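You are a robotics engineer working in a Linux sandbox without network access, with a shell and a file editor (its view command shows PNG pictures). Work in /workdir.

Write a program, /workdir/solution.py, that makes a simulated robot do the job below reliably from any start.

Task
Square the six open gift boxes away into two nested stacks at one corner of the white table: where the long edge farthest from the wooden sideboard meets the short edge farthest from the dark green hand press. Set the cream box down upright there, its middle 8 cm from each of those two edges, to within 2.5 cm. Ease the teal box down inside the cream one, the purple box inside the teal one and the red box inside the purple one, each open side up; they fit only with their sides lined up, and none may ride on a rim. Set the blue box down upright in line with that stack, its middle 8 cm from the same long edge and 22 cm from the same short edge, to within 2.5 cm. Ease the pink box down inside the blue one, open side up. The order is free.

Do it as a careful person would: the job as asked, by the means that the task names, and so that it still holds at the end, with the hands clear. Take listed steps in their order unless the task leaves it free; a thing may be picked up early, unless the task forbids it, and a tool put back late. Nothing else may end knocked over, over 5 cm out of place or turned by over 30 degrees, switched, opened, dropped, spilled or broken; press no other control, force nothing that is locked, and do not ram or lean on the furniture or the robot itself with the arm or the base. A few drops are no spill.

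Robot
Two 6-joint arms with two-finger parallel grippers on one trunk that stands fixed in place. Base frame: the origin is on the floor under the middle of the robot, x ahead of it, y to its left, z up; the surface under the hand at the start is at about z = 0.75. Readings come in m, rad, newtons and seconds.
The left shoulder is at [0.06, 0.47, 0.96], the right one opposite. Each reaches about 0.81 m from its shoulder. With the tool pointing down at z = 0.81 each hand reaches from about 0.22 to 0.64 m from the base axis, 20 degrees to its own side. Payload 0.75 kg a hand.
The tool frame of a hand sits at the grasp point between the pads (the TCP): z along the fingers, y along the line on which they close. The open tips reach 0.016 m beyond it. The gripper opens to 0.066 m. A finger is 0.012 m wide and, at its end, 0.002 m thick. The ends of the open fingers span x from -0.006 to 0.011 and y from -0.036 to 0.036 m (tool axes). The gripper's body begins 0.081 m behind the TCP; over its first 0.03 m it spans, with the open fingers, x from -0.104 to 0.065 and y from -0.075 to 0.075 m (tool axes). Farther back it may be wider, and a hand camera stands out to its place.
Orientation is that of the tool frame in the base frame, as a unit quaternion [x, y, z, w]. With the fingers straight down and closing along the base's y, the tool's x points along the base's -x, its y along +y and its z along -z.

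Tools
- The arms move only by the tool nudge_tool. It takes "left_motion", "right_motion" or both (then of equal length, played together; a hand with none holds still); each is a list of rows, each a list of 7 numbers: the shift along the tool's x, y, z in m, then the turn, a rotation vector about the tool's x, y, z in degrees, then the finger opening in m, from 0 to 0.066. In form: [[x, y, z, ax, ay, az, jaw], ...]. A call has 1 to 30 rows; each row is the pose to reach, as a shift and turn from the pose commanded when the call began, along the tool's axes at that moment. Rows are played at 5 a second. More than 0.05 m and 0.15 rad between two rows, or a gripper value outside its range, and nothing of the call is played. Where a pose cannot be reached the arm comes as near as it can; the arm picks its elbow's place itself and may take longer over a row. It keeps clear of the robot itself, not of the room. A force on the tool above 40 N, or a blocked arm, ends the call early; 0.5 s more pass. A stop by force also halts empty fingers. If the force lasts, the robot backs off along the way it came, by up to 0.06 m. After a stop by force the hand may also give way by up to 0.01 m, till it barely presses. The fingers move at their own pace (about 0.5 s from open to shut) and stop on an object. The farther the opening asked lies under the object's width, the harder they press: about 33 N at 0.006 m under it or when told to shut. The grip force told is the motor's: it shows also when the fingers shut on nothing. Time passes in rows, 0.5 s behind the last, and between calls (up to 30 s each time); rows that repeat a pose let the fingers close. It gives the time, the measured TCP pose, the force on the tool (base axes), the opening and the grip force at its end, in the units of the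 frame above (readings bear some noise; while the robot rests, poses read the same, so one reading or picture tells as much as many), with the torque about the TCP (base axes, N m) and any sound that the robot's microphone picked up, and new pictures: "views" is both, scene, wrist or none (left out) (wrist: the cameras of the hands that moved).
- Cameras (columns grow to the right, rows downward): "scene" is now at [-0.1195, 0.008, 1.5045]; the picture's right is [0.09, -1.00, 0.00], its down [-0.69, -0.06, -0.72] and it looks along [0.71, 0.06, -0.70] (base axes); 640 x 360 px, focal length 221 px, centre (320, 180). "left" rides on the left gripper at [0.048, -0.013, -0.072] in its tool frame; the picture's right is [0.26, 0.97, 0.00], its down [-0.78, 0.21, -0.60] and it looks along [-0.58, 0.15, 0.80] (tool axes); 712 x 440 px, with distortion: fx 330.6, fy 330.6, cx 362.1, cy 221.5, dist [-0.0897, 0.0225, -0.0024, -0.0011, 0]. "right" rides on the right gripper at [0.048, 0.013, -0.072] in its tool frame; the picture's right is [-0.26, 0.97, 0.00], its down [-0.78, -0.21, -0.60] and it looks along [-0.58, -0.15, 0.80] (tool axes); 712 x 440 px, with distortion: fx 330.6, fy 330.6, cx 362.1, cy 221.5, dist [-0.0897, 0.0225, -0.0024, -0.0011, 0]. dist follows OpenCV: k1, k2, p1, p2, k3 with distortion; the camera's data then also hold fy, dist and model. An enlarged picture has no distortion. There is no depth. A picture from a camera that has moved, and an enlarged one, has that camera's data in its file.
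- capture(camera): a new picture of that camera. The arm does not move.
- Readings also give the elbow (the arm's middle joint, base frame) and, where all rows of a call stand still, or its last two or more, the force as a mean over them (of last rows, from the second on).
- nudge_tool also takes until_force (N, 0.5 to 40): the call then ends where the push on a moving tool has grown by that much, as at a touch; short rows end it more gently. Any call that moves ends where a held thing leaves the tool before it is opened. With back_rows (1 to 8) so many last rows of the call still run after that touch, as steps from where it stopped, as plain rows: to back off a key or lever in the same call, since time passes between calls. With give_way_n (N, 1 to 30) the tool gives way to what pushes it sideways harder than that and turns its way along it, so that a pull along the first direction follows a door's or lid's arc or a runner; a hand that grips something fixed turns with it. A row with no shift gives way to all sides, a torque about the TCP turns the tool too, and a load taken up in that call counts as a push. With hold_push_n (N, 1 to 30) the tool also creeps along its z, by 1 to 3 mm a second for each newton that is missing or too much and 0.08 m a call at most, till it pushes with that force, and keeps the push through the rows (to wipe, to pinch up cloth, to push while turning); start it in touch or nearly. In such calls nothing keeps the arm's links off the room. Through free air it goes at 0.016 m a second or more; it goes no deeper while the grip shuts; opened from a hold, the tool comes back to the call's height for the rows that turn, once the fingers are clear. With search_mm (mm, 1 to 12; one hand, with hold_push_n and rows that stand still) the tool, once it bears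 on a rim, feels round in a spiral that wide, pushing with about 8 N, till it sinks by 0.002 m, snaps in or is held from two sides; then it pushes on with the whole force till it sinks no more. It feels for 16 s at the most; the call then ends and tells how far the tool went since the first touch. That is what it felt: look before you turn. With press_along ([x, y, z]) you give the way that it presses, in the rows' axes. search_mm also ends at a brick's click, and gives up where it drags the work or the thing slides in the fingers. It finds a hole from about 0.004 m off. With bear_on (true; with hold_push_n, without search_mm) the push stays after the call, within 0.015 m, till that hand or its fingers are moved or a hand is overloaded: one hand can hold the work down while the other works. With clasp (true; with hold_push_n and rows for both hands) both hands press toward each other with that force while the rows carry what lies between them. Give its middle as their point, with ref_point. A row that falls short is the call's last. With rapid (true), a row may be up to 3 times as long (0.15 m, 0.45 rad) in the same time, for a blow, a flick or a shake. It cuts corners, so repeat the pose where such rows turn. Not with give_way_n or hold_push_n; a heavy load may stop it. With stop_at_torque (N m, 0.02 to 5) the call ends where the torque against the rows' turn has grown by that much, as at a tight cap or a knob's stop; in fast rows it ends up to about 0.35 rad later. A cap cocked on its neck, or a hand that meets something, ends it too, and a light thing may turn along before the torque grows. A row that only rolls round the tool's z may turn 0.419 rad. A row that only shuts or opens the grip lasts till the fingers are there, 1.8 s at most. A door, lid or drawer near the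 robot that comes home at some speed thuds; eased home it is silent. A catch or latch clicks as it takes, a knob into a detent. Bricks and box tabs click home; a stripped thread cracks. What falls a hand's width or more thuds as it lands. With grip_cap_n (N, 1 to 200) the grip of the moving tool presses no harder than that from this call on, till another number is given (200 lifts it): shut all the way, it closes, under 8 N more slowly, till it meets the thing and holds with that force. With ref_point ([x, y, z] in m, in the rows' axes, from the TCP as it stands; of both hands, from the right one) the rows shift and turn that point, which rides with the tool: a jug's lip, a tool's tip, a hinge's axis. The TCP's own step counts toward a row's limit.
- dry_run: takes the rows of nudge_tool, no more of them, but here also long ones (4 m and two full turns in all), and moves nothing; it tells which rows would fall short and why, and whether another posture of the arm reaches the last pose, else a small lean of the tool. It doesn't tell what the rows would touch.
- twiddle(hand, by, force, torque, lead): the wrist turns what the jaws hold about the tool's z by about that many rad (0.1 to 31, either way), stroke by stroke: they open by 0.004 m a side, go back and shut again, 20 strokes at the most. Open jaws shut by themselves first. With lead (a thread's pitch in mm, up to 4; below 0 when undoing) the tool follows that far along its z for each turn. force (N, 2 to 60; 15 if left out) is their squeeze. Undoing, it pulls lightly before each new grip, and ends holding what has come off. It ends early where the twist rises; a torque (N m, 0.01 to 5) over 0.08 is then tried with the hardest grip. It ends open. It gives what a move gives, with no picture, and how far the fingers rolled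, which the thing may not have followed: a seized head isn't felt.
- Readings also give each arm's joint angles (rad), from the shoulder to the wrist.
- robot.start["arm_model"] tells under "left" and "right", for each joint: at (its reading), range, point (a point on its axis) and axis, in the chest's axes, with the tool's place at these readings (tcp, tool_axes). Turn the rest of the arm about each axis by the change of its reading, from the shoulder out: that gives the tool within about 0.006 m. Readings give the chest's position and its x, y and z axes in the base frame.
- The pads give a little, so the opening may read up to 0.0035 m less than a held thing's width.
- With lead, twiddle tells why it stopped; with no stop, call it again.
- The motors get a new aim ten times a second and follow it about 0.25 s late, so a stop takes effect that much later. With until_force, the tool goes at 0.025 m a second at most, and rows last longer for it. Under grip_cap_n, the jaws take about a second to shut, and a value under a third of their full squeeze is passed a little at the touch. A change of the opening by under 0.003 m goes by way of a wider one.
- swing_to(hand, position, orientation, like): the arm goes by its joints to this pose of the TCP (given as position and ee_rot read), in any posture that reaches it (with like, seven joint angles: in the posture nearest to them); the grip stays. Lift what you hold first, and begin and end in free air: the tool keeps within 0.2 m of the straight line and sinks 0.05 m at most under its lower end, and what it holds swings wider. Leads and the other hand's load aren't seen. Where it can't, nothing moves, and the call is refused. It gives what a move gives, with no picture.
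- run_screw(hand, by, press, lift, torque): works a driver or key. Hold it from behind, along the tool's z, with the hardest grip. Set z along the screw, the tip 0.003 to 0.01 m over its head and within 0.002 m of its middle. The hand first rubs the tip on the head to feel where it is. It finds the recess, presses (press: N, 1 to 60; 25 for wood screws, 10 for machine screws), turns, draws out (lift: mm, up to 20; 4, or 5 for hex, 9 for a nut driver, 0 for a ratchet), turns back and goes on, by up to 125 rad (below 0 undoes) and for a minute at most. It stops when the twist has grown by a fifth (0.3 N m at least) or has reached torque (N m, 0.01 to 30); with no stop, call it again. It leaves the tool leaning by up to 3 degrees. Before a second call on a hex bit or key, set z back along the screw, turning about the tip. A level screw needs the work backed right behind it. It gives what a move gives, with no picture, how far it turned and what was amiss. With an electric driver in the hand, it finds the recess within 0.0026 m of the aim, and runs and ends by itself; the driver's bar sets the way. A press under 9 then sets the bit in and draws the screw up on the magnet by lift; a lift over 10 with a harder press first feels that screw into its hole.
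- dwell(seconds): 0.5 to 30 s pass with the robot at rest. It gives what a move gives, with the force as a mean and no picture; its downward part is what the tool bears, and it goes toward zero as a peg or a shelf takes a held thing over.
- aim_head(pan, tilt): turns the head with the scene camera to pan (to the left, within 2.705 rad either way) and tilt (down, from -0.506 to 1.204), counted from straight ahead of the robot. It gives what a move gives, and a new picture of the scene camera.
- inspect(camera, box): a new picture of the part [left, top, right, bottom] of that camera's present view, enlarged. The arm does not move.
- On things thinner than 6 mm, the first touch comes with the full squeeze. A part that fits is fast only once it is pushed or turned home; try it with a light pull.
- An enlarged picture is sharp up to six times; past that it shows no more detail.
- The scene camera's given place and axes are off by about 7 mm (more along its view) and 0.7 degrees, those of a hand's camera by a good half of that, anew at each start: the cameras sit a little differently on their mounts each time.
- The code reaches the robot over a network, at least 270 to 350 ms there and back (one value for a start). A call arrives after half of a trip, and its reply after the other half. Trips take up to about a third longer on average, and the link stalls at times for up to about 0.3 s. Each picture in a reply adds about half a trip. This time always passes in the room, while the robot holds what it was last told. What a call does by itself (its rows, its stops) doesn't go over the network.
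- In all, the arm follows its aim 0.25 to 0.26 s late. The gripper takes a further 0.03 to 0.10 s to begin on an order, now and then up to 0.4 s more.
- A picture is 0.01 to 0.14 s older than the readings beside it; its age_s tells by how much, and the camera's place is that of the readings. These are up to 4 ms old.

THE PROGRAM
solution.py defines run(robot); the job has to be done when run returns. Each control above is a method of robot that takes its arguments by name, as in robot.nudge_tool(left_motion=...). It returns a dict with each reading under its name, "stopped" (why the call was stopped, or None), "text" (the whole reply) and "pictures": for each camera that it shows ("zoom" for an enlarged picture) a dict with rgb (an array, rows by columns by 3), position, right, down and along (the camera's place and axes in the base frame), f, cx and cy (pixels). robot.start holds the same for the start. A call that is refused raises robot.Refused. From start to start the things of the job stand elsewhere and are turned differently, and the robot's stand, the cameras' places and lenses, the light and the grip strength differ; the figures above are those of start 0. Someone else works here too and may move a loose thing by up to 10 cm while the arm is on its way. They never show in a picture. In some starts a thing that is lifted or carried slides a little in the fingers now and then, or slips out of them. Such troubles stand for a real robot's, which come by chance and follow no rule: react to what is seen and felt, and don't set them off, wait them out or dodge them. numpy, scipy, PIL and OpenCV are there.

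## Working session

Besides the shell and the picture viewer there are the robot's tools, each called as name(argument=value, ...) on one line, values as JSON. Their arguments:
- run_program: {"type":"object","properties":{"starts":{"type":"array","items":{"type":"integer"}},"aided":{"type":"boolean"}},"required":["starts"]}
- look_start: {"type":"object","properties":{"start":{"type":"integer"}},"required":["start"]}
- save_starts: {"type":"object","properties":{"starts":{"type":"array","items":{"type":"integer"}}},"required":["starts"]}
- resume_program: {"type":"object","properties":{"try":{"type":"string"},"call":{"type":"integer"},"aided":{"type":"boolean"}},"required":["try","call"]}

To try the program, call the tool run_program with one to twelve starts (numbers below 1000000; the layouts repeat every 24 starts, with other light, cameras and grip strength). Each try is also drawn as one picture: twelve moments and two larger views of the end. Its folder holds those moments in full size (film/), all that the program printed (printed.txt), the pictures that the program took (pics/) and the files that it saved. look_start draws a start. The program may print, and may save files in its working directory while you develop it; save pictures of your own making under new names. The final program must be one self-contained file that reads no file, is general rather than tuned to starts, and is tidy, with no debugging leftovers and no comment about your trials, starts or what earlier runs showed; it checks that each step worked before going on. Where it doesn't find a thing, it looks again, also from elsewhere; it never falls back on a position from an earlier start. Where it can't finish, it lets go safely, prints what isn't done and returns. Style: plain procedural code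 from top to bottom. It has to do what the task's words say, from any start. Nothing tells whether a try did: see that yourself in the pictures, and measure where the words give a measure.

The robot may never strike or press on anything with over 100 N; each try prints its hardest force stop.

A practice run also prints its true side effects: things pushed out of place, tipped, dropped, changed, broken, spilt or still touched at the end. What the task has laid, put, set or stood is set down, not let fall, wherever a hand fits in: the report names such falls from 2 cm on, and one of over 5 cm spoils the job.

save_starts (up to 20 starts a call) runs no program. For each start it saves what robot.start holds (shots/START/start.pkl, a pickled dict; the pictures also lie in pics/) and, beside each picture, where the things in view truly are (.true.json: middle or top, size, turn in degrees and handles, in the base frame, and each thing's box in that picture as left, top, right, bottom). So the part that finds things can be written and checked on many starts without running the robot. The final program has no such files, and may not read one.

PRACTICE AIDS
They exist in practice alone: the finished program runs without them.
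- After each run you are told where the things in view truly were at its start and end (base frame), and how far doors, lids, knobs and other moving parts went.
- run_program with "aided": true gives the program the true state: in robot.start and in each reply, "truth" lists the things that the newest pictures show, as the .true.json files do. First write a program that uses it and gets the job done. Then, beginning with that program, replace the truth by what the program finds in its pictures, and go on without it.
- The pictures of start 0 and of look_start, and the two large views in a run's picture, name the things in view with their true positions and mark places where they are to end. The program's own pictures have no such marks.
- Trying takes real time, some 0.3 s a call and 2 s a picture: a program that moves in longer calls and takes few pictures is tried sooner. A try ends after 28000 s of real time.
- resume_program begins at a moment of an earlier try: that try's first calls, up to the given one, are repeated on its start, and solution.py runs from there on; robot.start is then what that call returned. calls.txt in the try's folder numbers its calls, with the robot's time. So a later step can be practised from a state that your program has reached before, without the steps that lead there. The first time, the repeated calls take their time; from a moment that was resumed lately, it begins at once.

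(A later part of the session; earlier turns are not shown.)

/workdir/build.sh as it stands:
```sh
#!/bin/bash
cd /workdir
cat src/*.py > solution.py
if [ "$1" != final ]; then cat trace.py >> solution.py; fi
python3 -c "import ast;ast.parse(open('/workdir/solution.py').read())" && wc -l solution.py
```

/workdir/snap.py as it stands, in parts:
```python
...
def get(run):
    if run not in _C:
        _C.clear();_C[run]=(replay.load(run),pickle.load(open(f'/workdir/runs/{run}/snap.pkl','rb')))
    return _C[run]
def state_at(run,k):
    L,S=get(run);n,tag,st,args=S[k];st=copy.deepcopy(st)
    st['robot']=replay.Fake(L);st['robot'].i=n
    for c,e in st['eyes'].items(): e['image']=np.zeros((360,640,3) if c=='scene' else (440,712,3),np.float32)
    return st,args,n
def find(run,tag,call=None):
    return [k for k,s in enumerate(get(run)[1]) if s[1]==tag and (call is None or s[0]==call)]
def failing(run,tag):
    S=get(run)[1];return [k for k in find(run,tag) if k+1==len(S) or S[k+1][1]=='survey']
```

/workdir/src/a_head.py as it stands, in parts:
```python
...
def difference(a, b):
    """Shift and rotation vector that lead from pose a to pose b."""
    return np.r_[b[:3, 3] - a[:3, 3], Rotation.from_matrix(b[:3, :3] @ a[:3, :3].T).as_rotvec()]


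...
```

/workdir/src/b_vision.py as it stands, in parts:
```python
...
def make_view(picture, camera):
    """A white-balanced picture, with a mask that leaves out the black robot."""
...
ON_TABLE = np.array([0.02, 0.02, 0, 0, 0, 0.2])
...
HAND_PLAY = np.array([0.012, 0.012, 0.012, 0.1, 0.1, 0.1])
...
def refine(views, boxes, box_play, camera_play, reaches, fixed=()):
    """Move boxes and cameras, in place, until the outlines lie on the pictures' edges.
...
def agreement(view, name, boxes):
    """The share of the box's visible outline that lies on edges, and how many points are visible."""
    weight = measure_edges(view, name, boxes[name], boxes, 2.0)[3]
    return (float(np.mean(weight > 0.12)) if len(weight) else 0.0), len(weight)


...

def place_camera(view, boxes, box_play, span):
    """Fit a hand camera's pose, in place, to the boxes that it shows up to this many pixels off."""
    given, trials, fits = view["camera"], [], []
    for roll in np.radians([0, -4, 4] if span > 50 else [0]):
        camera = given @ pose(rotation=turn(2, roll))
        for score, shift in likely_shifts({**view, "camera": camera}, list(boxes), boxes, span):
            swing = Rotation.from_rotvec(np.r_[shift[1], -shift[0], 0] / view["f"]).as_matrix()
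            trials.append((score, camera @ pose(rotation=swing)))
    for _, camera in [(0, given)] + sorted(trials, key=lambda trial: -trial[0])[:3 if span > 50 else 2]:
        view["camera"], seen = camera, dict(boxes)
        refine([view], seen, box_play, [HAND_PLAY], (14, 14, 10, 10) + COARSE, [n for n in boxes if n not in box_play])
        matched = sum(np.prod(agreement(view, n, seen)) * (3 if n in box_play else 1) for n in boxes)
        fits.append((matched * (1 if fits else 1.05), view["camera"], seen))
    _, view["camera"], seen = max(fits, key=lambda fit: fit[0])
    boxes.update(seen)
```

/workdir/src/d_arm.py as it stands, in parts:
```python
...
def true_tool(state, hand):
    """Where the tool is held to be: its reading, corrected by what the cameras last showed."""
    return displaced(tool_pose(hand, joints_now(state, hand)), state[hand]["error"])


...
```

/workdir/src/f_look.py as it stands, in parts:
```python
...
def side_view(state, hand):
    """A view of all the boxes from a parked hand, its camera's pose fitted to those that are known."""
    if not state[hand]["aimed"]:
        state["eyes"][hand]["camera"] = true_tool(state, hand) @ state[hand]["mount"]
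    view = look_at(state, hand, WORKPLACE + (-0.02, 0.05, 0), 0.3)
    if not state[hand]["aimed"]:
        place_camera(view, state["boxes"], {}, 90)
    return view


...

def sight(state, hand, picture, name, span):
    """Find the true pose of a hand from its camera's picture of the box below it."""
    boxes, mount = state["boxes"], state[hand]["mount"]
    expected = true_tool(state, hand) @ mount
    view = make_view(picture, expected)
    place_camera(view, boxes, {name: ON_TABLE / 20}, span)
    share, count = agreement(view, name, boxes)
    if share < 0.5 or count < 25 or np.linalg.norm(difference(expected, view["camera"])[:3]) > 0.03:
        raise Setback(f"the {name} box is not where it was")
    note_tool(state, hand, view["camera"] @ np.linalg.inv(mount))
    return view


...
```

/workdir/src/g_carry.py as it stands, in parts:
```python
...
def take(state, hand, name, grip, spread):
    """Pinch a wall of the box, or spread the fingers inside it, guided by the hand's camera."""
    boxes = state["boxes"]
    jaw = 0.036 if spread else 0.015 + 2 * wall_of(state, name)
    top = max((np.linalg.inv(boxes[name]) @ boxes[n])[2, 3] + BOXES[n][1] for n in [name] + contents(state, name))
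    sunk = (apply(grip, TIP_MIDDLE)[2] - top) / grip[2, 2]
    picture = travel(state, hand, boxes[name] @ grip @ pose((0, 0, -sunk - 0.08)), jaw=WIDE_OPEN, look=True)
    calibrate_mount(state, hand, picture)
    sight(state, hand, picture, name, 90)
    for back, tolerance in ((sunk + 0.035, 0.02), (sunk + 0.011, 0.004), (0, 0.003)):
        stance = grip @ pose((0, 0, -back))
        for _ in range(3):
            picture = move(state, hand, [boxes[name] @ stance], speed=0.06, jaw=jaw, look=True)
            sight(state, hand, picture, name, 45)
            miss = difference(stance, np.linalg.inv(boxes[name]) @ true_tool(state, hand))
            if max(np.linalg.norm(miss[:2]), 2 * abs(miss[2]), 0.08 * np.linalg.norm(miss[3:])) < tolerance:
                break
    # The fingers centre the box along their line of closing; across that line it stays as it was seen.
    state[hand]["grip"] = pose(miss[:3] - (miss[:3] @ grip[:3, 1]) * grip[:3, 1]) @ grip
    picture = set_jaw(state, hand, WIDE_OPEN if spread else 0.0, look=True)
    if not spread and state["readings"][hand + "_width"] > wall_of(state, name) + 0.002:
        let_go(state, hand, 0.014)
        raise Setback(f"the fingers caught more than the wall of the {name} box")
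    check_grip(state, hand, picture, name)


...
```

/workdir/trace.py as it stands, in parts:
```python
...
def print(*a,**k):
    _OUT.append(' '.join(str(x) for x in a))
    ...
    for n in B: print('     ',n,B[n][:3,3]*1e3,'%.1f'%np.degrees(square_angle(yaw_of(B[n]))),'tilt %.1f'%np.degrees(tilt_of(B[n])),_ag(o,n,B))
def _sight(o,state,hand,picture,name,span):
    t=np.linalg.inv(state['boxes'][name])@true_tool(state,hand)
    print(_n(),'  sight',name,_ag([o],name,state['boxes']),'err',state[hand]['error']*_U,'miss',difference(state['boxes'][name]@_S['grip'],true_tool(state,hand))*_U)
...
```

View /workdir/v/a.png

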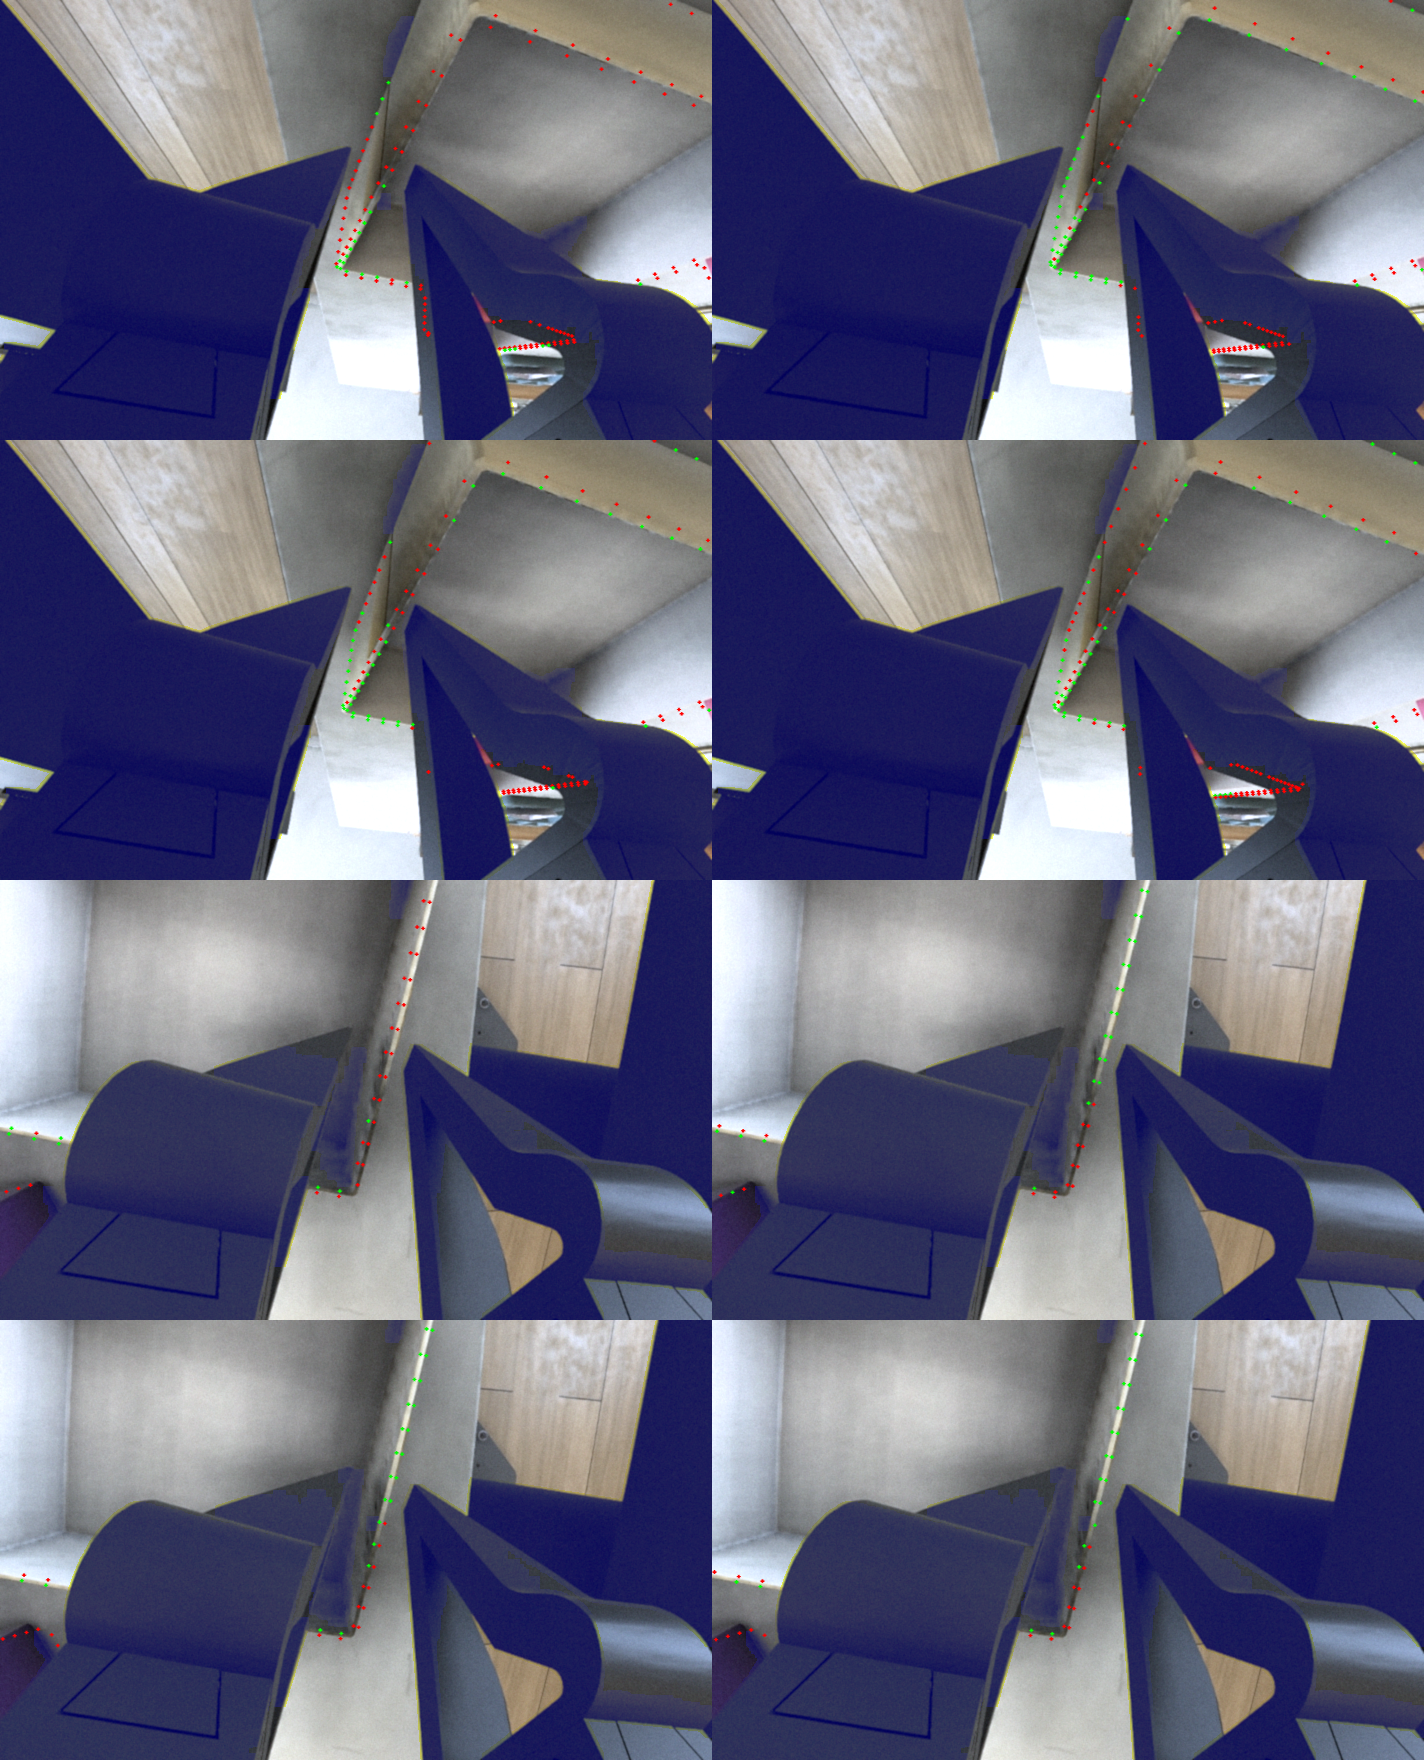

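```bash
cd /workdir; python3 - <<'E'
p='src/b_vision.py';s=open(p).read()
s=s.replace('''def place_camera(view, boxes, box_play, span):
    """Fit a hand camera's pose, in place, to the boxes that it shows up to this many pixels off."""
    given, trials, fits = view["camera"], [], []
    for roll in np.radians([0, -4, 4] if span > 50 else [0]):''','''def place_camera(view, boxes, box_play, afresh):
    """Fit a hand camera's pose, in place, to the boxes that it shows; afresh after a long move of the hand."""
    given, trials, fits = view["camera"], [], []
    span, play, rolls = (90, HAND_PLAY, (0, -4, 4)) if afresh else (30, HAND_PLAY / 6, (0,))
    for roll in np.radians(rolls):''')
s=s.replace('''[:3 if span > 50 else 2]:''','''[:3 if afresh else 1]:''')
s=s.replace('''refine([view], seen, box_play, [HAND_PLAY], (14''','''refine([view], seen, box_play, [play], (14''')
open(p,'w').write(s)
p='src/f_look.py';s=open(p).read()
s=s.replace('place_camera(view, state["boxes"], {}, 90)','place_camera(view, state["boxes"], {}, afresh=True)')
s=s.replace('def sight(state, hand, picture, name, span):','def sight(state, hand, picture, name, afresh):').replace('{name: ON_TABLE / 20}, span)','{name: ON_TABLE / 20}, afresh)')
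open(p,'w').write(s)
p='src/g_carry.py';s=open(p).read()
s=s.replace('sight(state, hand, picture, name, 90)','sight(state, hand, picture, name, True)').replace('sight(state, hand, picture, name, 45)','sight(state, hand, picture, name, False)')
open(p,'w').write(s)
E
cat > t15.py <<'E'
import snap,dev,sys,glob,os
from snap import *
np.set_printoptions(precision=1)
R=[]
for run in sys.argv[1:]:
    L=get(run)[0];F=failing(run,'sight')
    for k in find(run,'sight'):
        st,args,n=state_at(run,k);hand,name,span=args
        if span is True or span==90: continue
        pic=L[n][2]['pictures'][hand]
        exp=true_tool(st,hand)@st[hand]['mount'];v=make_view(pic,exp);B=st['boxes']
        place_camera(v,B,{name:ON_TABLE/20},False);a=agreement(v,name,B)
        if k in F or a[0]<0.65: print(run,n,name,'FAILED' if k in F else '','%.2f:%d'%a,difference(exp,v['camera'])*U)
        R.append(a[0])
print(len(R),np.percentile(R,[5,25,50])*100)
E
python3 t15.py $(cd runs; ls -d 014* 013*)
```

```text
013_start11 10 cream FAILED 0.23:114 [ 0.3  0.3  0.6  0.1  0.1 -0.2]
013_start11 196 pink  0.63:78 [-0.2 -0.3  1.  -0.1 -0.2 -0.1]
013_start12 10 cream FAILED 0.07:115 [-0.4 -0.1  1.2  0.  -0.1  0.1]
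013_start13 33 teal FAILED 0.00:92 [-0.6  0.1  0.1  0.1  0.2 -0.2]
013_start14 94 purple  0.64:90 [-0.5 -0.7 -0.3  0.1  0.1 -0.1]
013_start14 147 purple  0.64:90 [-0.2  0.3  0.5 -0.  -0.1  0. ]
013_start14 200 purple  0.64:90 [-0.4 -0.6 -0.6  0.1  0.2 -0.2]
013_start15 10 cream  0.60:113 [-0.5  0.4  0.5 -0.2 -0.1  0.2]
013_start16 24 cream  0.64:87 [ 0.4 -0.5  0.4 -0.1  0.  -0. ]
013_start16 25 cream  0.65:71 [-0.2  0.3 -0.6  0.  -0.3  0.1]
013_start17 140 red  0.64:76 [-0.4  0.3 -0.3  0.1  0.1  0.1]
013_start17 175 red  0.64:75 [-0.6  0.9 -0.5 -0.2  0.  -0.1]
013_start17 213 red  0.64:73 [ 0.1  0.  -0.4 -0.  -0.  -0. ]
013_start17 329 pink  0.58:77 [-0.1  0.7 -0.3 -0.1  0.3 -0.1]
013_start18 53 cream  0.64:74 [-0.1 -0.1 -0.2 -0.1 -0.1 -0.1]
013_start19 12 cream  0.59:82 [-0.8  0.4 -0.3 -0.2 -0.1  0.1]
013_start19 13 cream  0.61:88 [ 0.2 -0.2  0.2 -0.2 -0.  -0. ]
013_start19 44 teal  0.62:90 [ 0.1  0.3 -0.4  0.  -0.1  0.1]
013_start9 35 teal  0.63:63 [-0.3 -0.6  0.5 -0.   0.  -0.2]
013_start9 68 purple  0.65:91 [-0.1 -0.9  0.4  0.9  0.   0. ]
014_start13 125 red  0.55:73 [-0.1  0.4  0.4  0.   0.   0.1]
014_start14 68 purple  0.65:93 [-0.6 -0.5  0.4 -0.1 -0.1 -0.1]
014_start15 103 red  0.63:76 [-0.5  0.9  0.3 -0.2 -0.   0. ]
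014_start18 11 cream FAILED 0.08:91 [-0.2 -0.4 -0.  -1.2  2.5  0.8]
014_start18 21 cream  0.63:82 [-0.4 -0.7  0.1 -0.2  0.  -0.1]
014_start18 22 cream FAILED 0.60:84 [ 0.   0.1 -0.1 -0.  -0.1  0.1]
014_start18 33 cream  0.61:36 [ 0.3 -0.1  0.2 -0.1 -0.3  0.2]
014_start9 36 teal  0.64:69 [ 0.1 -0.1  0.1 -0.  -0.   0. ]
014_start9 67 purple  0.64:104 [ 0.4  0.1 -0.3  0.2 -0.  -0.1]
014_start9 68 purple  0.59:105 [-0.3 -0.4  0.9 -0.1  0.1  0.1]
014_start9 100 red  0.58:81 [-0.9  0.5 -0.5 -0.1 -0.1  0.1]
014_start9 186 pink  0.56:89 [0.2 0.2 0.4 0.1 0.1 0.2]
378 [63.5 75.5 82.8]
```

```bash
cd /workdir; sed -i 's/if share < 0.5 or count < 25 or np.linalg.norm(difference(expected/if share < 0.42 or count < 20 or np.linalg.norm(difference(expected/' src/f_look.py; sed -i 's/def _sight(o,state,hand,picture,name,span)/def _sight(o,state,hand,picture,name,afresh)/' trace.py; ./build.sh
```

```text
1385 solution.py
```

run_program(starts=[20,21,22,23,24,25,26,27,28,29,30,31], aided=true)

```text
start 20: the program ran to its end; ended at 564 s after 279 calls; force stops 0; side effects: none; picture: runs/015_start20/film.png
truly, at the start (base frame, m): large gift box middle [0.317, -0.004, 0.771], turned -24.0 degrees; table front strip top [0.36, -0.75, 0.75], turned -90.0 degrees; wide gift box middle [0.468, 0.157, 0.773], turned -94.0 degrees; spare box top [0.317, -0.004, 0.754], turned -24.0 degrees; tall gift box middle [0.484, 0.035, 0.778], turned -81.0 degrees; stock box top [0.468, 0.157, 0.754], turned -94.0 degrees; small gift box middle [0.307, -0.155, 0.768], turned -178.0 degrees; medium gift box middle [0.642, 0.163, 0.773], turned -31.0 degrees; small gift box middle [0.461, -0.107, 0.768], turned -105.0 degrees; stock box top [0.642, 0.163,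 0.754], turned -31.0 degrees; resin pendant middle [0.563, -0.126, 0.752], turned -110.0 degrees; resin pendant middle [0.573, -0.161, 0.752], turned -85.0 degrees; resin pendant middle [0.563, -0.196, 0.752], turned -60.0 degrees
truly, at the end (base frame, m): large gift box middle [0.307, 0.152, 0.771], turned 1.0 degrees; table front strip top [0.36, -0.75, 0.75], turned -90.0 degrees; wide gift box middle [0.309, 0.151, 0.777], turned -89.0 degrees; spare box top [0.307, 0.152, 0.754], turned 1.0 degrees; tall gift box middle [0.308, 0.151, 0.786], turned -89.0 degrees; stock box top [0.309, 0.151, 0.758], turned -89.0 degrees; small gift box middle [0.308, 0.15, 0.78], turned -178.0 degrees; stock box top [0.308, 0.151, 0.762], turned -89.0 degrees; medium gift box middle [0.312, 0.008, 0.773], turned -90.0 degrees; small gift box middle [0.311, 0.009, 0.772], turned -90.0 degrees; stock box top [0.312, 0.008, 0.754], turned -90.0 degrees; stray pony bead middle [0.535, -0.35, 0.752], turned -90.0 degrees; metal bangle middle [0.575, -0.29, 0.753], turned -90.0 degrees; resin pendant middle [0.563, -0.196, 0.752], turned -60.0 degrees; ring dish middle [0.585, -0.425, 0.762], turned -90.0 degrees; resin pendant middle [0.573, -0.161, 0.752], turned -85.0 degrees
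truly, parts that move: uv lamp start key slides from 0 (shut) to 2 (open) mm: -0 at the start, -0 to -0 on the way, -0 at the end; uv lamp tray slides from 0 (shut) to 95 (open) mm: 0 at the start, 0 to 0 on the way, 0 at the end
[] setbacks 0 calls 280 pics 199 cpu 103

start 21: the program ran to its end; ended at 474 s after 226 calls; force stops 0; side effects: none; picture: runs/015_start21/film.png
truly, at the start (base frame, m): large gift box middle [0.302, 0.099, 0.771], turned 149.0 degrees; table front strip top [0.36, -0.7, 0.75], turned -90.0 degrees; wide gift box middle [0.458, 0.214, 0.773], turned -93.0 degrees; spare box top [0.302, 0.099, 0.754], turned 149.0 degrees; tall gift box middle [0.456, 0.071, 0.778], turned -161.0 degrees; stock box top [0.458, 0.214, 0.754], turned -93.0 degrees; small gift box middle [0.328, -0.139, 0.768], turned 94.0 degrees; stock box top [0.456, 0.071, 0.754], turned -161.0 degrees; medium gift box middle [0.671, 0.247, 0.773], turned 179.0 degrees; small gift box middle [0.435, -0.067, 0.768], turned -20.0 degrees; uv lamp start key middle [0.68, 0.02, 0.829], slid to -0.0 (shut 0.0, open 0.002); resin pendant middle [0.563, -0.076, 0.752], turned -110.0 degrees; uv lamp tray middle [0.688, 0.06, 0.768], slid to 0.0 (shut 0.0, open 0.095); resin pendant middle [0.563, -0.145, 0.752], turned -60.0 degrees; resin pendant middle [0.573, -0.111, 0.752], turned -85.0 degrees; uv resin lamp middle [0.71, 0.06, 0.79], turned -90.0 degrees
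truly, at the end (base frame, m): large gift box middle [0.309, 0.203, 0.771], turned -180.0 degrees; table front strip top [0.36, -0.7, 0.75], turned -90.0 degrees; wide gift box middle [0.309, 0.202, 0.777], turned -90.0 degrees; spare box top [0.309, 0.203, 0.754], turned -180.0 degrees; tall gift box middle [0.308, 0.2, 0.786], turned -180.0 degrees; stock box top [0.309, 0.202, 0.758], turned -90.0 degrees; small gift box middle [0.308, 0.2, 0.78], turned 91.0 degrees; stock box top [0.308, 0.2, 0.762], turned -180.0 degrees; medium gift box middle [0.309, 0.06, 0.773], turned 180.0 degrees; small gift box middle [0.31, 0.06, 0.772], turned 0.0 degrees; stock box top [0.309, 0.06, 0.754], turned 180.0 degrees; stray pony bead middle [0.535, -0.3, 0.752], turned -90.0 degrees; metal bangle middle [0.575, -0.24, 0.753], turned -90.0 degrees; ring dish middle [0.585, -0.375, 0.762], turned -90.0 degrees; resin pendant middle [0.563, -0.145, 0.752], turned -60.0 degrees; white triangle scoop middle [0.55, -0.527, 0.77], turned 116.0 degrees
truly, parts that move: uv lamp start key slides from 0 (shut) to 2 (open) mm: -0 at the start, -0 to -0 on the way, -0 at the end; uv lamp tray slides from 0 (shut) to 95 (open) mm: 0 at the start, 0 to 0 on the way, 0 at the end
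[] setbacks 0 calls 227 pics 158 cpu 70

start 22: the program ran to its end; ended at 627 s after 286 calls; force stops 2, the hardest at 40 N; side effects: none; picture: runs/015_start22/film.png
truly, at the start (base frame, m): large gift box middle [0.364, 0.1, 0.771], turned 82.0 degrees; table front strip top [0.41, -0.65, 0.75], turned -90.0 degrees; wide gift box middle [0.505, 0.237, 0.773], turned -1.0 degrees; spare box top [0.364, 0.1, 0.754], turned 82.0 degrees; tall gift box middle [0.525, 0.106, 0.778], turned -83.0 degrees; stock box top [0.505, 0.237, 0.754], turned -1.0 degrees; small gift box middle [0.342, -0.051, 0.768], turned 155.0 degrees; medium gift box middle [0.742, 0.249, 0.773], turned -95.0 degrees; small gift box middle [0.523, -0.011, 0.768], turned -167.0 degrees; resin pendant middle [0.613, -0.026, 0.752], turned -110.0 degrees; resin pendant middle [0.613, -0.096, 0.752], turned -60.0 degrees; resin pendant middle [0.623, -0.061, 0.752], turned -85.0 degrees; metal bangle middle [0.625, -0.19, 0.753], turned -90.0 degrees; uv lamp start key middle [0.73, 0.07, 0.829], slid to -0.0 (shut 0.0, open 0.002)
truly, at the end (base frame, m): large gift box middle [0.357, 0.252, 0.771], turned 90.0 degrees; table front strip top [0.41, -0.65, 0.75], turned -90.0 degrees; wide gift box middle [0.358, 0.251, 0.777], turned 0.0 degrees; spare box top [0.357, 0.252, 0.754], turned 90.0 degrees; tall gift box middle [0.357, 0.251, 0.786], turned -89.0 degrees; stock box top [0.358, 0.251, 0.758], turned 0.0 degrees; small gift box middle [0.357, 0.25, 0.78], turned -180.0 degrees; stock box top [0.357, 0.251, 0.762], turned -89.0 degrees; medium gift box middle [0.357, 0.107, 0.773], turned -180.0 degrees; small gift box middle [0.358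, 0.107, 0.772], turned -180.0 degrees; stock box top [0.357, 0.107, 0.754], turned -180.0 degrees; stray pony bead middle [0.585, -0.25, 0.752], turned -90.0 degrees; white triangle scoop middle [0.6, -0.477, 0.77], turned 116.0 degrees; finger ring middle [0.633, -0.31, 0.76], turned -90.0 degrees; finger ring middle [0.634, -0.341, 0.76], turned -50.0 degrees; ring dish middle [0.635, -0.325, 0.762], turned -90.0 degrees
truly, parts that move: uv lamp start key slides from 0 (shut) to 2 (open) mm: -0 at the start, -0 to -0 on the way, -0 at the end; uv lamp tray slides from 0 (shut) to 95 (open) mm: 0 at the start, 0 to 0.3 on the way, 0.3 at the end
['Setback: the left arm was stopped: stopped in row 3 (left hand): the force on the tool passed its limit at 40 N (the readings are from after the stop); the commanded pose is now the measured one', 'Setback: the blue box is not where it was'] setbacks 2 calls 287 pics 203 cpu 132

start 23: the program did not end by itself; ended at 424 s after 215 calls; force stops 0; side effects: none; picture: runs/015_start23/film.png
truly, at the start (base frame, m): large gift box middle [0.297, 0.076, 0.771], turned 133.0 degrees; table front strip top [0.36, -0.65, 0.75], turned -90.0 degrees; wide gift box middle [0.463, 0.237, 0.773], turned 161.0 degrees; spare box top [0.297, 0.076, 0.754], turned 133.0 degrees; tall gift box middle [0.449, 0.092, 0.778], turned -84.0 degrees; stock box top [0.463, 0.237, 0.754], turned 161.0 degrees; small gift box middle [0.415, -0.124, 0.768], turned 70.0 degrees; stock box top [0.449, 0.092, 0.754], turned -84.0 degrees; medium gift box middle [0.643, 0.257, 0.773], turned -84.0 degrees; small gift box middle [0.45, -0.02, 0.768], turned -90.0 degrees; stock box top [0.643, 0.257,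 0.754], turned -84.0 degrees; resin pendant middle [0.563, -0.026, 0.752], turned -110.0 degrees; resin pendant middle [0.563, -0.095, 0.752], turned -60.0 degrees; resin pendant middle [0.573, -0.061, 0.752], turned -85.0 degrees; metal bangle middle [0.575, -0.19, 0.753], turned -90.0 degrees; uv lamp start key middle [0.68, 0.07, 0.829], slid to -0.0 (shut 0.0, open 0.002)
truly, at the end (base frame, m): large gift box middle [0.304, 0.249, 0.771], turned 91.0 degrees; table front strip top [0.36, -0.65, 0.75], turned -90.0 degrees; wide gift box middle [0.305, 0.249, 0.777], turned -179.0 degrees; spare box top [0.304, 0.249, 0.754], turned 91.0 degrees; tall gift box middle [0.307, 0.249, 0.786], turned -88.0 degrees; stock box top [0.305, 0.249, 0.758], turned -179.0 degrees; small gift box middle [0.306, 0.25, 0.78], turned 91.0 degrees; stock box top [0.307, 0.249, 0.762], turned -88.0 degrees; medium gift box middle [0.31, 0.107, 0.773], turned -90.0 degrees; small gift box middle [0.299, -0.012, 0.768], turned -90.0 degrees; stock box top [0.31, 0.107, 0.754], turned -90.0 degrees; stray pony bead middle [0.535, -0.25, 0.752], turned -90.0 degrees; finger ring middle [0.583, -0.31, 0.76], turned -90.0 degrees; finger ring middle [0.584, -0.341, 0.76], turned -50.0 degrees; ring dish middle [0.585, -0.325, 0.762], turned -90.0 degrees; white triangle scoop middle [0.55, -0.477, 0.77], turned 116.0 degrees
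truly, parts that move: uv lamp start key slides from 0 (shut) to 2 (open) mm: -0 at the start, -0 to -0 on the way, -0 at the end; uv lamp tray slides from 0 (shut) to 95 (open) mm: 0 at the start, 0 to 0 on the way, 0 at the end

start 24: the program ran to its end; ended at 662 s after 321 calls; force stops 0; side effects: none; picture: runs/015_start24/film.png
truly, at the start (base frame, m): large gift box middle [0.428, 0.02, 0.771], turned 0.0 degrees; table front strip top [0.46, -0.75, 0.75], turned -90.0 degrees; wide gift box middle [0.55, 0.15, 0.773], turned -90.0 degrees; spare box top [0.428, 0.02, 0.754], turned 0.0 degrees; tall gift box middle [0.577, 0.027, 0.778], turned -68.0 degrees; stock box top [0.55, 0.15, 0.754], turned -90.0 degrees; small gift box middle [0.405, -0.147, 0.768], turned 137.0 degrees; medium gift box middle [0.686, 0.177, 0.773], turned 98.0 degrees; small gift box middle [0.538, -0.112, 0.768], turned -9.0 degrees; resin pendant middle [0.663, -0.126, 0.752], turned -110.0 degrees; resin pendant middle [0.663, -0.196, 0.752], turned -60.0 degrees; resin pendant middle [0.673, -0.161, 0.752], turned -85.0 degrees
truly, at the end (base frame, m): large gift box middle [0.414, 0.153, 0.771], turned 1.0 degrees; table front strip top [0.46, -0.75, 0.75], turned -90.0 degrees; wide gift box middle [0.415, 0.155, 0.777], turned -88.0 degrees; spare box top [0.414, 0.153, 0.754], turned 1.0 degrees; tall gift box middle [0.417, 0.156, 0.786], turned -88.0 degrees; stock box top [0.415, 0.155, 0.758], turned -88.0 degrees; small gift box middle [0.417, 0.156, 0.78], turned -177.0 degrees; stock box top [0.417, 0.156, 0.762], turned -88.0 degrees; medium gift box middle [0.411, 0.015, 0.773], turned 91.0 degrees; small gift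 box middle [0.41, 0.015, 0.772], turned 1.0 degrees; stock box top [0.411, 0.015, 0.754], turned 91.0 degrees; stray pony bead middle [0.635, -0.35, 0.752], turned -90.0 degrees
truly, parts that move: uv lamp start key slides from 0 (shut) to 2 (open) mm: -0 at the start, -0 to -0 on the way, -0 at the end; uv lamp tray slides from 0 (shut) to 95 (open) mm: 0 at the start, 0 to 0 on the way, 0 at the end; cleaner start key slides from 0 (shut) to 2 (open) mm: -0 at the start, -0 to -0 on the way, -0 at the end
['Setback: the purple box is not seen in the hand', 'Setback: the purple box is not seen in the hand'] setbacks 2 calls 322 pics 224 cpu 111

start 25: the program ran to its end; ended at 559 s after 267 calls; force stops 0; side effects: none; picture: runs/015_start25/film.png
truly, at the start (base frame, m): large gift box middle [0.36, -0.03, 0.771], turned -90.0 degrees; table front strip top [0.41, -0.75, 0.75], turned -90.0 degrees; wide gift box middle [0.495, 0.172, 0.773], turned 152.0 degrees; spare box top [0.36, -0.03, 0.754], turned -90.0 degrees; tall gift box middle [0.533, -0.001, 0.778], turned -167.0 degrees; stock box top [0.495, 0.172, 0.754], turned 152.0 degrees; small gift box middle [0.324, -0.242, 0.768], turned 39.0 degrees; stock box top [0.533, -0.001, 0.754], turned -167.0 degrees; medium gift box middle [0.634, 0.174, 0.773], turned 174.0 degrees; small gift box middle [0.52, -0.137, 0.768], turned 120.0 degrees
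truly, at the end (base frame, m): large gift box middle [0.357, 0.151, 0.771], turned -89.0 degrees; table front strip top [0.41, -0.75, 0.75], turned -90.0 degrees; wide gift box middle [0.359, 0.15, 0.777], turned -180.0 degrees; spare box top [0.357, 0.151, 0.754], turned -89.0 degrees; tall gift box middle [0.358, 0.148, 0.786], turned -179.0 degrees; stock box top [0.359, 0.15, 0.758], turned -180.0 degrees; small gift box middle [0.357, 0.148, 0.78], turned 1.0 degrees; stock box top [0.358, 0.148, 0.762], turned -179.0 degrees; medium gift box middle [0.361, 0.008, 0.773], turned -180.0 degrees; small gift box middle [0.36, 0.009, 0.772], turned 180.0 degrees; stock box top [0.361, 0.008, 0.754], turned -180.0 degrees; stray pony bead middle [0.585, -0.35, 0.752], turned -90.0 degrees; metal bangle middle [0.625, -0.29, 0.753], turned -90.0 degrees; resin pendant middle [0.613, -0.195, 0.752], turned -60.0 degrees; resin pendant middle [0.623, -0.161, 0.752], turned -85.0 degrees; ring dish middle [0.635, -0.425, 0.762], turned -90.0 degrees
truly, parts that move: uv lamp start key slides from 0 (shut) to 2 (open) mm: -0 at the start, -0 to -0 on the way, -0 at the end; uv lamp tray slides from 0 (shut) to 95 (open) mm: 0 at the start, 0 to 0 on the way, 0 at the end; cleaner start key slides from 0 (shut) to 2 (open) mm: -0 at the start, -0 to -0 on the way, -0 at the end
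['Setback: the red box is not where it was'] setbacks 1 calls 268 pics 185 cpu 81

start 26: the program ran to its end; ended at 527 s after 255 calls; force stops 0; side effects: none; picture: runs/015_start26/film.png
truly, at the start (base frame, m): large gift box middle [0.381, 0.084, 0.771], turned 99.0 degrees; table front strip top [0.46, -0.65, 0.75], turned -90.0 degrees; wide gift box middle [0.54, 0.254, 0.773], turned 0.0 degrees; spare box top [0.381, 0.084, 0.754], turned 99.0 degrees; tall gift box middle [0.555, 0.09, 0.778], turned -102.0 degrees; stock box top [0.54, 0.254, 0.754], turned 0.0 degrees; small gift box middle [0.382, -0.131, 0.768], turned 124.0 degrees; stock box top [0.555, 0.09, 0.754], turned -102.0 degrees; medium gift box middle [0.663, 0.261, 0.773], turned 80.0 degrees; small gift box middle [0.568, -0.113, 0.768], turned -66.0 degrees; stock box top [0.663, 0.261, 0.754], turned 80.0 degrees; uv lamp start key middle [0.78, 0.07, 0.829], slid to -0.0 (shut 0.0, open 0.002); resin pendant middle [0.663, -0.026, 0.752], turned -110.0 degrees; uv lamp tray middle [0.788, 0.11, 0.768], slid to 0.0 (shut 0.0, open 0.095)
truly, at the end (base frame, m): large gift box middle [0.407, 0.25, 0.771], turned 91.0 degrees; table front strip top [0.46, -0.65, 0.75], turned -90.0 degrees; wide gift box middle [0.409, 0.251, 0.777], turned 1.0 degrees; tall gift box middle [0.41, 0.25, 0.786], turned -89.0 degrees; stock box top [0.409, 0.251, 0.758], turned 1.0 degrees; small gift box middle [0.41, 0.251, 0.78], turned 91.0 degrees; stock box top [0.41, 0.25, 0.762], turned -89.0 degrees; medium gift box middle [0.41, 0.109, 0.773], turned 90.0 degrees; small gift box middle [0.411, 0.108, 0.772], turned -90.0 degrees; stock box top [0.41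, 0.109, 0.754], turned 90.0 degrees; stray pony bead middle [0.635, -0.25, 0.752], turned -90.0 degrees
truly, parts that move: uv lamp start key slides from 0 (shut) to 2 (open) mm: -0 at the start, -0 to -0 on the way, -0 at the end; uv lamp tray slides from 0 (shut) to 95 (open) mm: 0 at the start, 0 to 0 on the way, 0 at the end; cleaner start key slides from 0 (shut) to 2 (open) mm: -0 at the start, -0 to -0 on the way, -0 at the end
['Setback: the cream box is not where it was'] setbacks 1 calls 256 pics 175 cpu 80

start 27: the program ran to its end; ended at 504 s after 254 calls; force stops 0; side effects: none; picture: runs/015_start27/film.png
truly, at the start (base frame, m): large gift box middle [0.371, -0.006, 0.771], turned -120.0 degrees; table front strip top [0.41, -0.75, 0.75], turned -90.0 degrees; wide gift box middle [0.5, 0.15, 0.773], turned -90.0 degrees; spare box top [0.371, -0.006, 0.754], turned -120.0 degrees; tall gift box middle [0.51, 0.01, 0.778], turned -90.0 degrees; stock box top [0.5, 0.15, 0.754], turned -90.0 degrees; small gift box middle [0.388, -0.17, 0.768], turned 76.0 degrees; medium gift box middle [0.627, 0.072, 0.773], turned -159.0 degrees; small gift box middle [0.511, -0.128, 0.768], turned -161.0 degrees; stock box top [0.627, 0.072, 0.754], turned -159.0 degrees; resin pendant middle [0.613, -0.126, 0.752], turned -110.0 degrees; resin pendant middle [0.613, -0.196, 0.752], turned -60.0 degrees; resin pendant middle [0.623, -0.161, 0.752], turned -85.0 degrees; metal bangle middle [0.625, -0.29, 0.753], turned -90.0 degrees; uv lamp start key middle [0.73, -0.03, 0.829], slid to -0.0 (shut 0.0, open 0.002); uv lamp tray middle [0.738, 0.01, 0.768], slid to 0.0 (shut 0.0, open 0.095)
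truly, at the end (base frame, m): large gift box middle [0.356, 0.16, 0.771], turned -88.0 degrees; table front strip top [0.41, -0.75, 0.75], turned -90.0 degrees; wide gift box middle [0.357, 0.158, 0.777], turned -88.0 degrees; spare box top [0.356, 0.16, 0.754], turned -88.0 degrees; tall gift box middle [0.359, 0.156, 0.786], turned -88.0 degrees; stock box top [0.357, 0.158, 0.758], turned -88.0 degrees; small gift box middle [0.358, 0.157, 0.78], turned 92.0 degrees; stock box top [0.359, 0.156, 0.762], turned -88.0 degrees; medium gift box middle [0.36, 0.006, 0.773], turned -179.0 degrees; small gift box middle [0.36, 0.005, 0.772], turned -179.0 degrees; stock box top [0.36, 0.006, 0.754], turned -179.0 degrees; metal bangle middle [0.625, -0.29, 0.753], turned -90.0 degrees; resin pendant middle [0.613, -0.196, 0.752], turned -60.0 degrees; resin pendant middle [0.623, -0.161, 0.752], turned -85.0 degrees; ring dish middle [0.635, -0.425, 0.762], turned -90.0 degrees; resin pendant middle [0.613, -0.126, 0.752], turned -110.0 degrees
truly, parts that move: uv lamp start key slides from 0 (shut) to 2 (open) mm: -0 at the start, -0 to -0 on the way, -0 at the end; uv lamp tray slides from 0 (shut) to 95 (open) mm: 0 at the start, 0 to 0 on the way, 0 at the end
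['Setback: the red box is not where it was'] setbacks 1 calls 255 pics 175 cpu 83

start 28: the program ran to its end; ended at 439 s after 218 calls; force stops 0; side effects: none; picture: runs/015_start28/film.png
truly, at the start (base frame, m): large gift box middle [0.341, 0.043, 0.771], turned 86.0 degrees; table front strip top [0.41, -0.7, 0.75], turned -90.0 degrees; wide gift box middle [0.491, 0.237, 0.773], turned 167.0 degrees; spare box top [0.341, 0.043, 0.754], turned 86.0 degrees; tall gift box middle [0.494, 0.093, 0.778], turned 142.0 degrees; stock box top [0.491, 0.237, 0.754], turned 167.0 degrees; small gift box middle [0.382, -0.187, 0.768], turned -177.0 degrees; stock box top [0.494, 0.093, 0.754], turned 142.0 degrees; medium gift box middle [0.695, 0.215, 0.773], turned 98.0 degrees; small gift box middle [0.513, -0.109, 0.768], turned -83.0 degrees; stock box top [0.695, 0.215, 0.754], turned 98.0 degrees
truly, at the end (base frame, m): large gift box middle [0.355, 0.198, 0.771], turned 90.0 degrees; table front strip top [0.41, -0.7, 0.75], turned -90.0 degrees; wide gift box middle [0.356, 0.197, 0.777], turned -180.0 degrees; spare box top [0.355, 0.198, 0.754], turned 90.0 degrees; tall gift box middle [0.356, 0.195, 0.786], turned -180.0 degrees; stock box top [0.356, 0.197, 0.758], turned -180.0 degrees; small gift box middle [0.355, 0.195, 0.78], turned -179.0 degrees; stock box top [0.356, 0.195, 0.762], turned -180.0 degrees; medium gift box middle [0.359, 0.056, 0.773], turned 90.0 degrees; small gift box middle [0.358, 0.056, 0.772], turned 0.0 degrees; stock box top [0.359, 0.056, 0.754], turned 90.0 degrees; stray pony bead middle [0.585, -0.3, 0.752], turned -90.0 degrees; metal bangle middle [0.625, -0.24, 0.753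], turned -90.0 degrees; ring dish middle [0.635, -0.375, 0.762], turned -90.0 degrees; resin pendant middle [0.613, -0.145, 0.752], turned -60.0 degrees; white triangle scoop middle [0.6, -0.527, 0.77], turned 116.0 degrees
truly, parts that move: uv lamp tray slides from 0 (shut) to 95 (open) mm: 0 at the start, 0 to 0 on the way, 0 at the end; uv lamp start key slides from 0 (shut) to 2 (open) mm: -0 at the start, -0 to -0 on the way, -0 at the end; cleaner start key slides from 0 (shut) to 2 (open) mm: -0 at the start, -0 to -0 on the way, -0 at the end
[] setbacks 0 calls 219 pics 152 cpu 70

start 29: the program ran to its end; ended at 473 s after 230 calls; force stops 0; side effects: none; picture: runs/015_start29/film.png
truly, at the start (base frame, m): large gift box middle [0.325, 0.012, 0.771], turned -90.0 degrees; table front strip top [0.41, -0.7, 0.75], turned -90.0 degrees; wide gift box middle [0.521, 0.197, 0.773], turned -143.0 degrees; spare box top [0.325, 0.012, 0.754], turned -90.0 degrees; tall gift box middle [0.516, 0.055, 0.778], turned 174.0 degrees; stock box top [0.521, 0.197, 0.754], turned -143.0 degrees; small gift box middle [0.338, -0.141, 0.768], turned -91.0 degrees; stock box top [0.516, 0.055, 0.754], turned 174.0 degrees; medium gift box middle [0.71, 0.222, 0.773], turned 158.0 degrees; small gift box middle [0.466, -0.104, 0.768], turned 115.0 degrees; stock box top [0.71, 0.222, 0.754], turned 158.0 degrees; resin pendant middle [0.613, -0.076, 0.752], turned -110.0 degrees; resin pendant middle [0.613, -0.145, 0.752], turned -60.0 degrees; resin pendant middle [0.623, -0.111, 0.752], turned -85.0 degrees; metal bangle middle [0.625, -0.24, 0.753], turned -90.0 degrees; uv lamp start key middle [0.73, 0.02, 0.829], slid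 to -0.0 (shut 0.0, open 0.002)
truly, at the end (base frame, m): large gift box middle [0.362, 0.199, 0.771], turned -90.0 degrees; table front strip top [0.41, -0.7, 0.75], turned -90.0 degrees; wide gift box middle [0.364, 0.197, 0.777], turned -180.0 degrees; spare box top [0.362, 0.199, 0.754], turned -90.0 degrees; tall gift box middle [0.363, 0.196, 0.786], turned -179.0 degrees; stock box top [0.364, 0.197, 0.758], turned -180.0 degrees; small gift box middle [0.364, 0.194, 0.78], turned -89.0 degrees; stock box top [0.363, 0.196, 0.762], turned -179.0 degrees; medium gift box middle [0.358, 0.058, 0.773], turned -179.0 degrees; small gift box middle [0.357, 0.058, 0.772], turned 91.0 degrees; stock box top [0.358, 0.058, 0.754], turned -179.0 degrees; stray pony bead middle [0.585, -0.3, 0.752], turned -90.0 degrees; metal bangle middle [0.625, -0.24, 0.753], turned -90.0 degrees; finger ring middle [0.633, -0.36, 0.76], turned -90.0 degrees; ring dish middle [0.635, -0.375, 0.762], turned -90.0 degrees; finger ring middle [0.634, -0.391, 0.76], turned -50.0 degrees
truly, parts that move: uv lamp start key slides from 0 (shut) to 2 (open) mm: -0 at the start, -0 to -0 on the way, -0 at the end; uv lamp tray slides from 0 (shut) to 95 (open) mm: 0 at the start, 0 to 0 on the way, 0 at the end
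[] setbacks 0 calls 231 pics 158 cpu 69

start 30: the program ran to its end; ended at 571 s after 292 calls; force stops 0; side effects: none; picture: runs/015_start30/film.png
truly, at the start (base frame, m): large gift box middle [0.341, 0.11, 0.771], turned -90.0 degrees; wide gift box middle [0.498, 0.238, 0.773], turned -179.0 degrees; spare box top [0.341, 0.11, 0.754], turned -90.0 degrees; tall gift box middle [0.502, 0.088, 0.778], turned 88.0 degrees; stock box top [0.498, 0.238, 0.754], turned -179.0 degrees; small gift box middle [0.402, -0.112, 0.768], turned -173.0 degrees; stock box top [0.502, 0.088, 0.754], turned 88.0 degrees; medium gift box middle [0.629, 0.143, 0.773], turned -102.0 degrees; small gift box middle [0.523, -0.06, 0.768], turned -40.0 degrees; stock box top [0.629, 0.143, 0.754], turned -102.0 degrees; resin pendant middle [0.613, -0.076, 0.752], turned -110.0 degrees; resin pendant middle [0.613, -0.145, 0.752], turned -60.0 degrees; resin pendant middle [0.623, -0.111, 0.752], turned -85.0 degrees; metal bangle middle [0.625, -0.24, 0.753], turned -90.0 degrees; uv lamp start key middle [0.73, 0.02, 0.829], slid to -0.0 (shut 0.0, open 0.002)
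truly, at the end (base frame, m): large gift box middle [0.356, 0.203, 0.771], turned -90.0 degrees; table front strip top [0.41, -0.7, 0.75], turned -90.0 degrees; wide gift box middle [0.358, 0.202, 0.777], turned 180.0 degrees; spare box top [0.356, 0.203, 0.754], turned -90.0 degrees; tall gift box middle [0.359, 0.202, 0.786], turned 90.0 degrees; stock box top [0.358, 0.202, 0.758], turned 180.0 degrees; small gift box middle [0.358, 0.201, 0.78], turned -179.0 degrees; stock box top [0.359, 0.202, 0.762], turned 90.0 degrees; medium gift box middle [0.358, 0.061, 0.773], turned -90.0 degrees; small gift box middle [0.358, 0.062, 0.772], turned 0.0 degrees; stock box top [0.358, 0.061, 0.754], turned -90.0 degrees; stray pony bead middle [0.585, -0.3, 0.752], turned -90.0 degrees; metal bangle middle [0.625, -0.24, 0.753], turned -90.0 degrees; finger ring middle [0.633, -0.36, 0.76], turned -90.0 degrees; ring dish middle [0.635, -0.375, 0.762], turned -90.0 degrees; resin pendant middle [0.613, -0.145, 0.752], turned -60.0 degrees
truly, parts that move: uv lamp start key slides from 0 (shut) to 2 (open) mm: -0 at the start, -0 to -0 on the way, -0 at the end; uv lamp tray slides from 0 (shut) to 95 (open) mm: 0 at the start, 0 to 0 on the way, 0 at the end
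['Setback: no hand can take the red box', 'Setback: no hand can take the red box', 'Setback: no hand can take the red box', 'Setback: no hand can take the red box', 'Setback: no hand can take the red box', 'Setback: no hand can take the red box', 'Setback: no hand can take the red box', 'Setback: no hand can take the red box', 'Not done: the red box is not in its place.'] setbacks 8 calls 293 pics 206 cpu 122

start 31: the program ran to its end; ended at 511 s after 260 calls; force stops 0; side effects: none; picture: runs/015_start31/film.png
truly, at the start (base frame, m): large gift box middle [0.42, 0.155, 0.771], turned 103.0 degrees; table front strip top [0.46, -0.65, 0.75], turned -90.0 degrees; wide gift box middle [0.542, 0.289, 0.773], turned 0.0 degrees; spare box top [0.42, 0.155, 0.754], turned 103.0 degrees; tall gift box middle [0.579, 0.124, 0.778], turned 10.0 degrees; stock box top [0.542, 0.289, 0.754], turned 0.0 degrees; small gift box middle [0.413, -0.097, 0.768], turned 65.0 degrees; medium gift box middle [0.68, 0.283, 0.773], turned 70.0 degrees; small gift box middle [0.562, -0.027, 0.768], turned 101.0 degrees; stock box top [0.68, 0.283, 0.754], turned 70.0 degrees; resin pendant middle [0.663, -0.095, 0.752], turned -60.0 degrees; resin pendant middle [0.663, -0.026, 0.752], turned -110.0 degrees; resin pendant middle [0.673, -0.061, 0.752], turned -85.0 degrees; metal bangle middle [0.675, -0.19, 0.753], turned -90.0 degrees
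truly, at the end (base frame, m): large gift box middle [0.415, 0.252, 0.771], turned 90.0 degrees; table front strip top [0.46, -0.65, 0.75], turned -90.0 degrees; wide gift box middle [0.415, 0.25, 0.777], turned 0.0 degrees; spare box top [0.415, 0.252, 0.754], turned 90.0 degrees; tall gift box middle [0.413, 0.249, 0.786], turned 0.0 degrees; stock box top [0.415, 0.25, 0.758], turned 0.0 degrees; small gift box middle [0.412, 0.248, 0.78], turned 89.0 degrees; stock box top [0.413, 0.249, 0.762], turned 0.0 degrees; medium gift box middle [0.414, 0.107, 0.773], turned 90.0 degrees; small gift box middle [0.414, 0.106, 0.772], turned 90.0 degrees; stock box top [0.414, 0.107, 0.754], turned 90.0 degrees; stray pony bead middle [0.635, -0.25, 0.752], turned -90.0 degrees
truly, parts that move: uv lamp tray slides from 0 (shut) to 95 (open) mm: 0 at the start, 0 to 0 on the way, 0 at the end; uv lamp start key slides from 0 (shut) to 2 (open) mm: -0 at the start, -0 to -0 on the way, -0 at the end
[] setbacks 0 calls 261 pics 181 cpu 75
```

```bash
cd /workdir; ls -la runs/015_start23 | head -20; cat runs/015_start23/printed.txt | tail -20; tail -5 runs/015_start23/calls.txt | cut -c1-300; free -m
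```

```text
total 1544
drwxr-xr-x  4 agent agent    4096 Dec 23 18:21 .
drwxr-xr-x 53 agent agent    4096 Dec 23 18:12 ..
-rw-r--r--  1 agent agent    4482 Jan  1  1970 calls.txt
drwxr-xr-x  2 agent agent    4096 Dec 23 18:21 film
-rw-r--r--  1 agent agent 1471256 Jan  1  1970 film.png
drwxr-xr-x  2 agent agent   12288 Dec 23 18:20 pics
-rw-r--r--  1 agent agent       0 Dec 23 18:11 printed.txt
-rw-r--r--  1 agent agent   70555 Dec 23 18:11 solution.py
211 420.6 s nudge_tool
212 421.7 s swing_to
213 422.0 s inspect
214 422.7 s inspect
215 423.3 s inspect
               total        used        free      shared  buff/cache   available
Mem:            3984         356        3416          13         441        3628
Swap:              0           0           0
```

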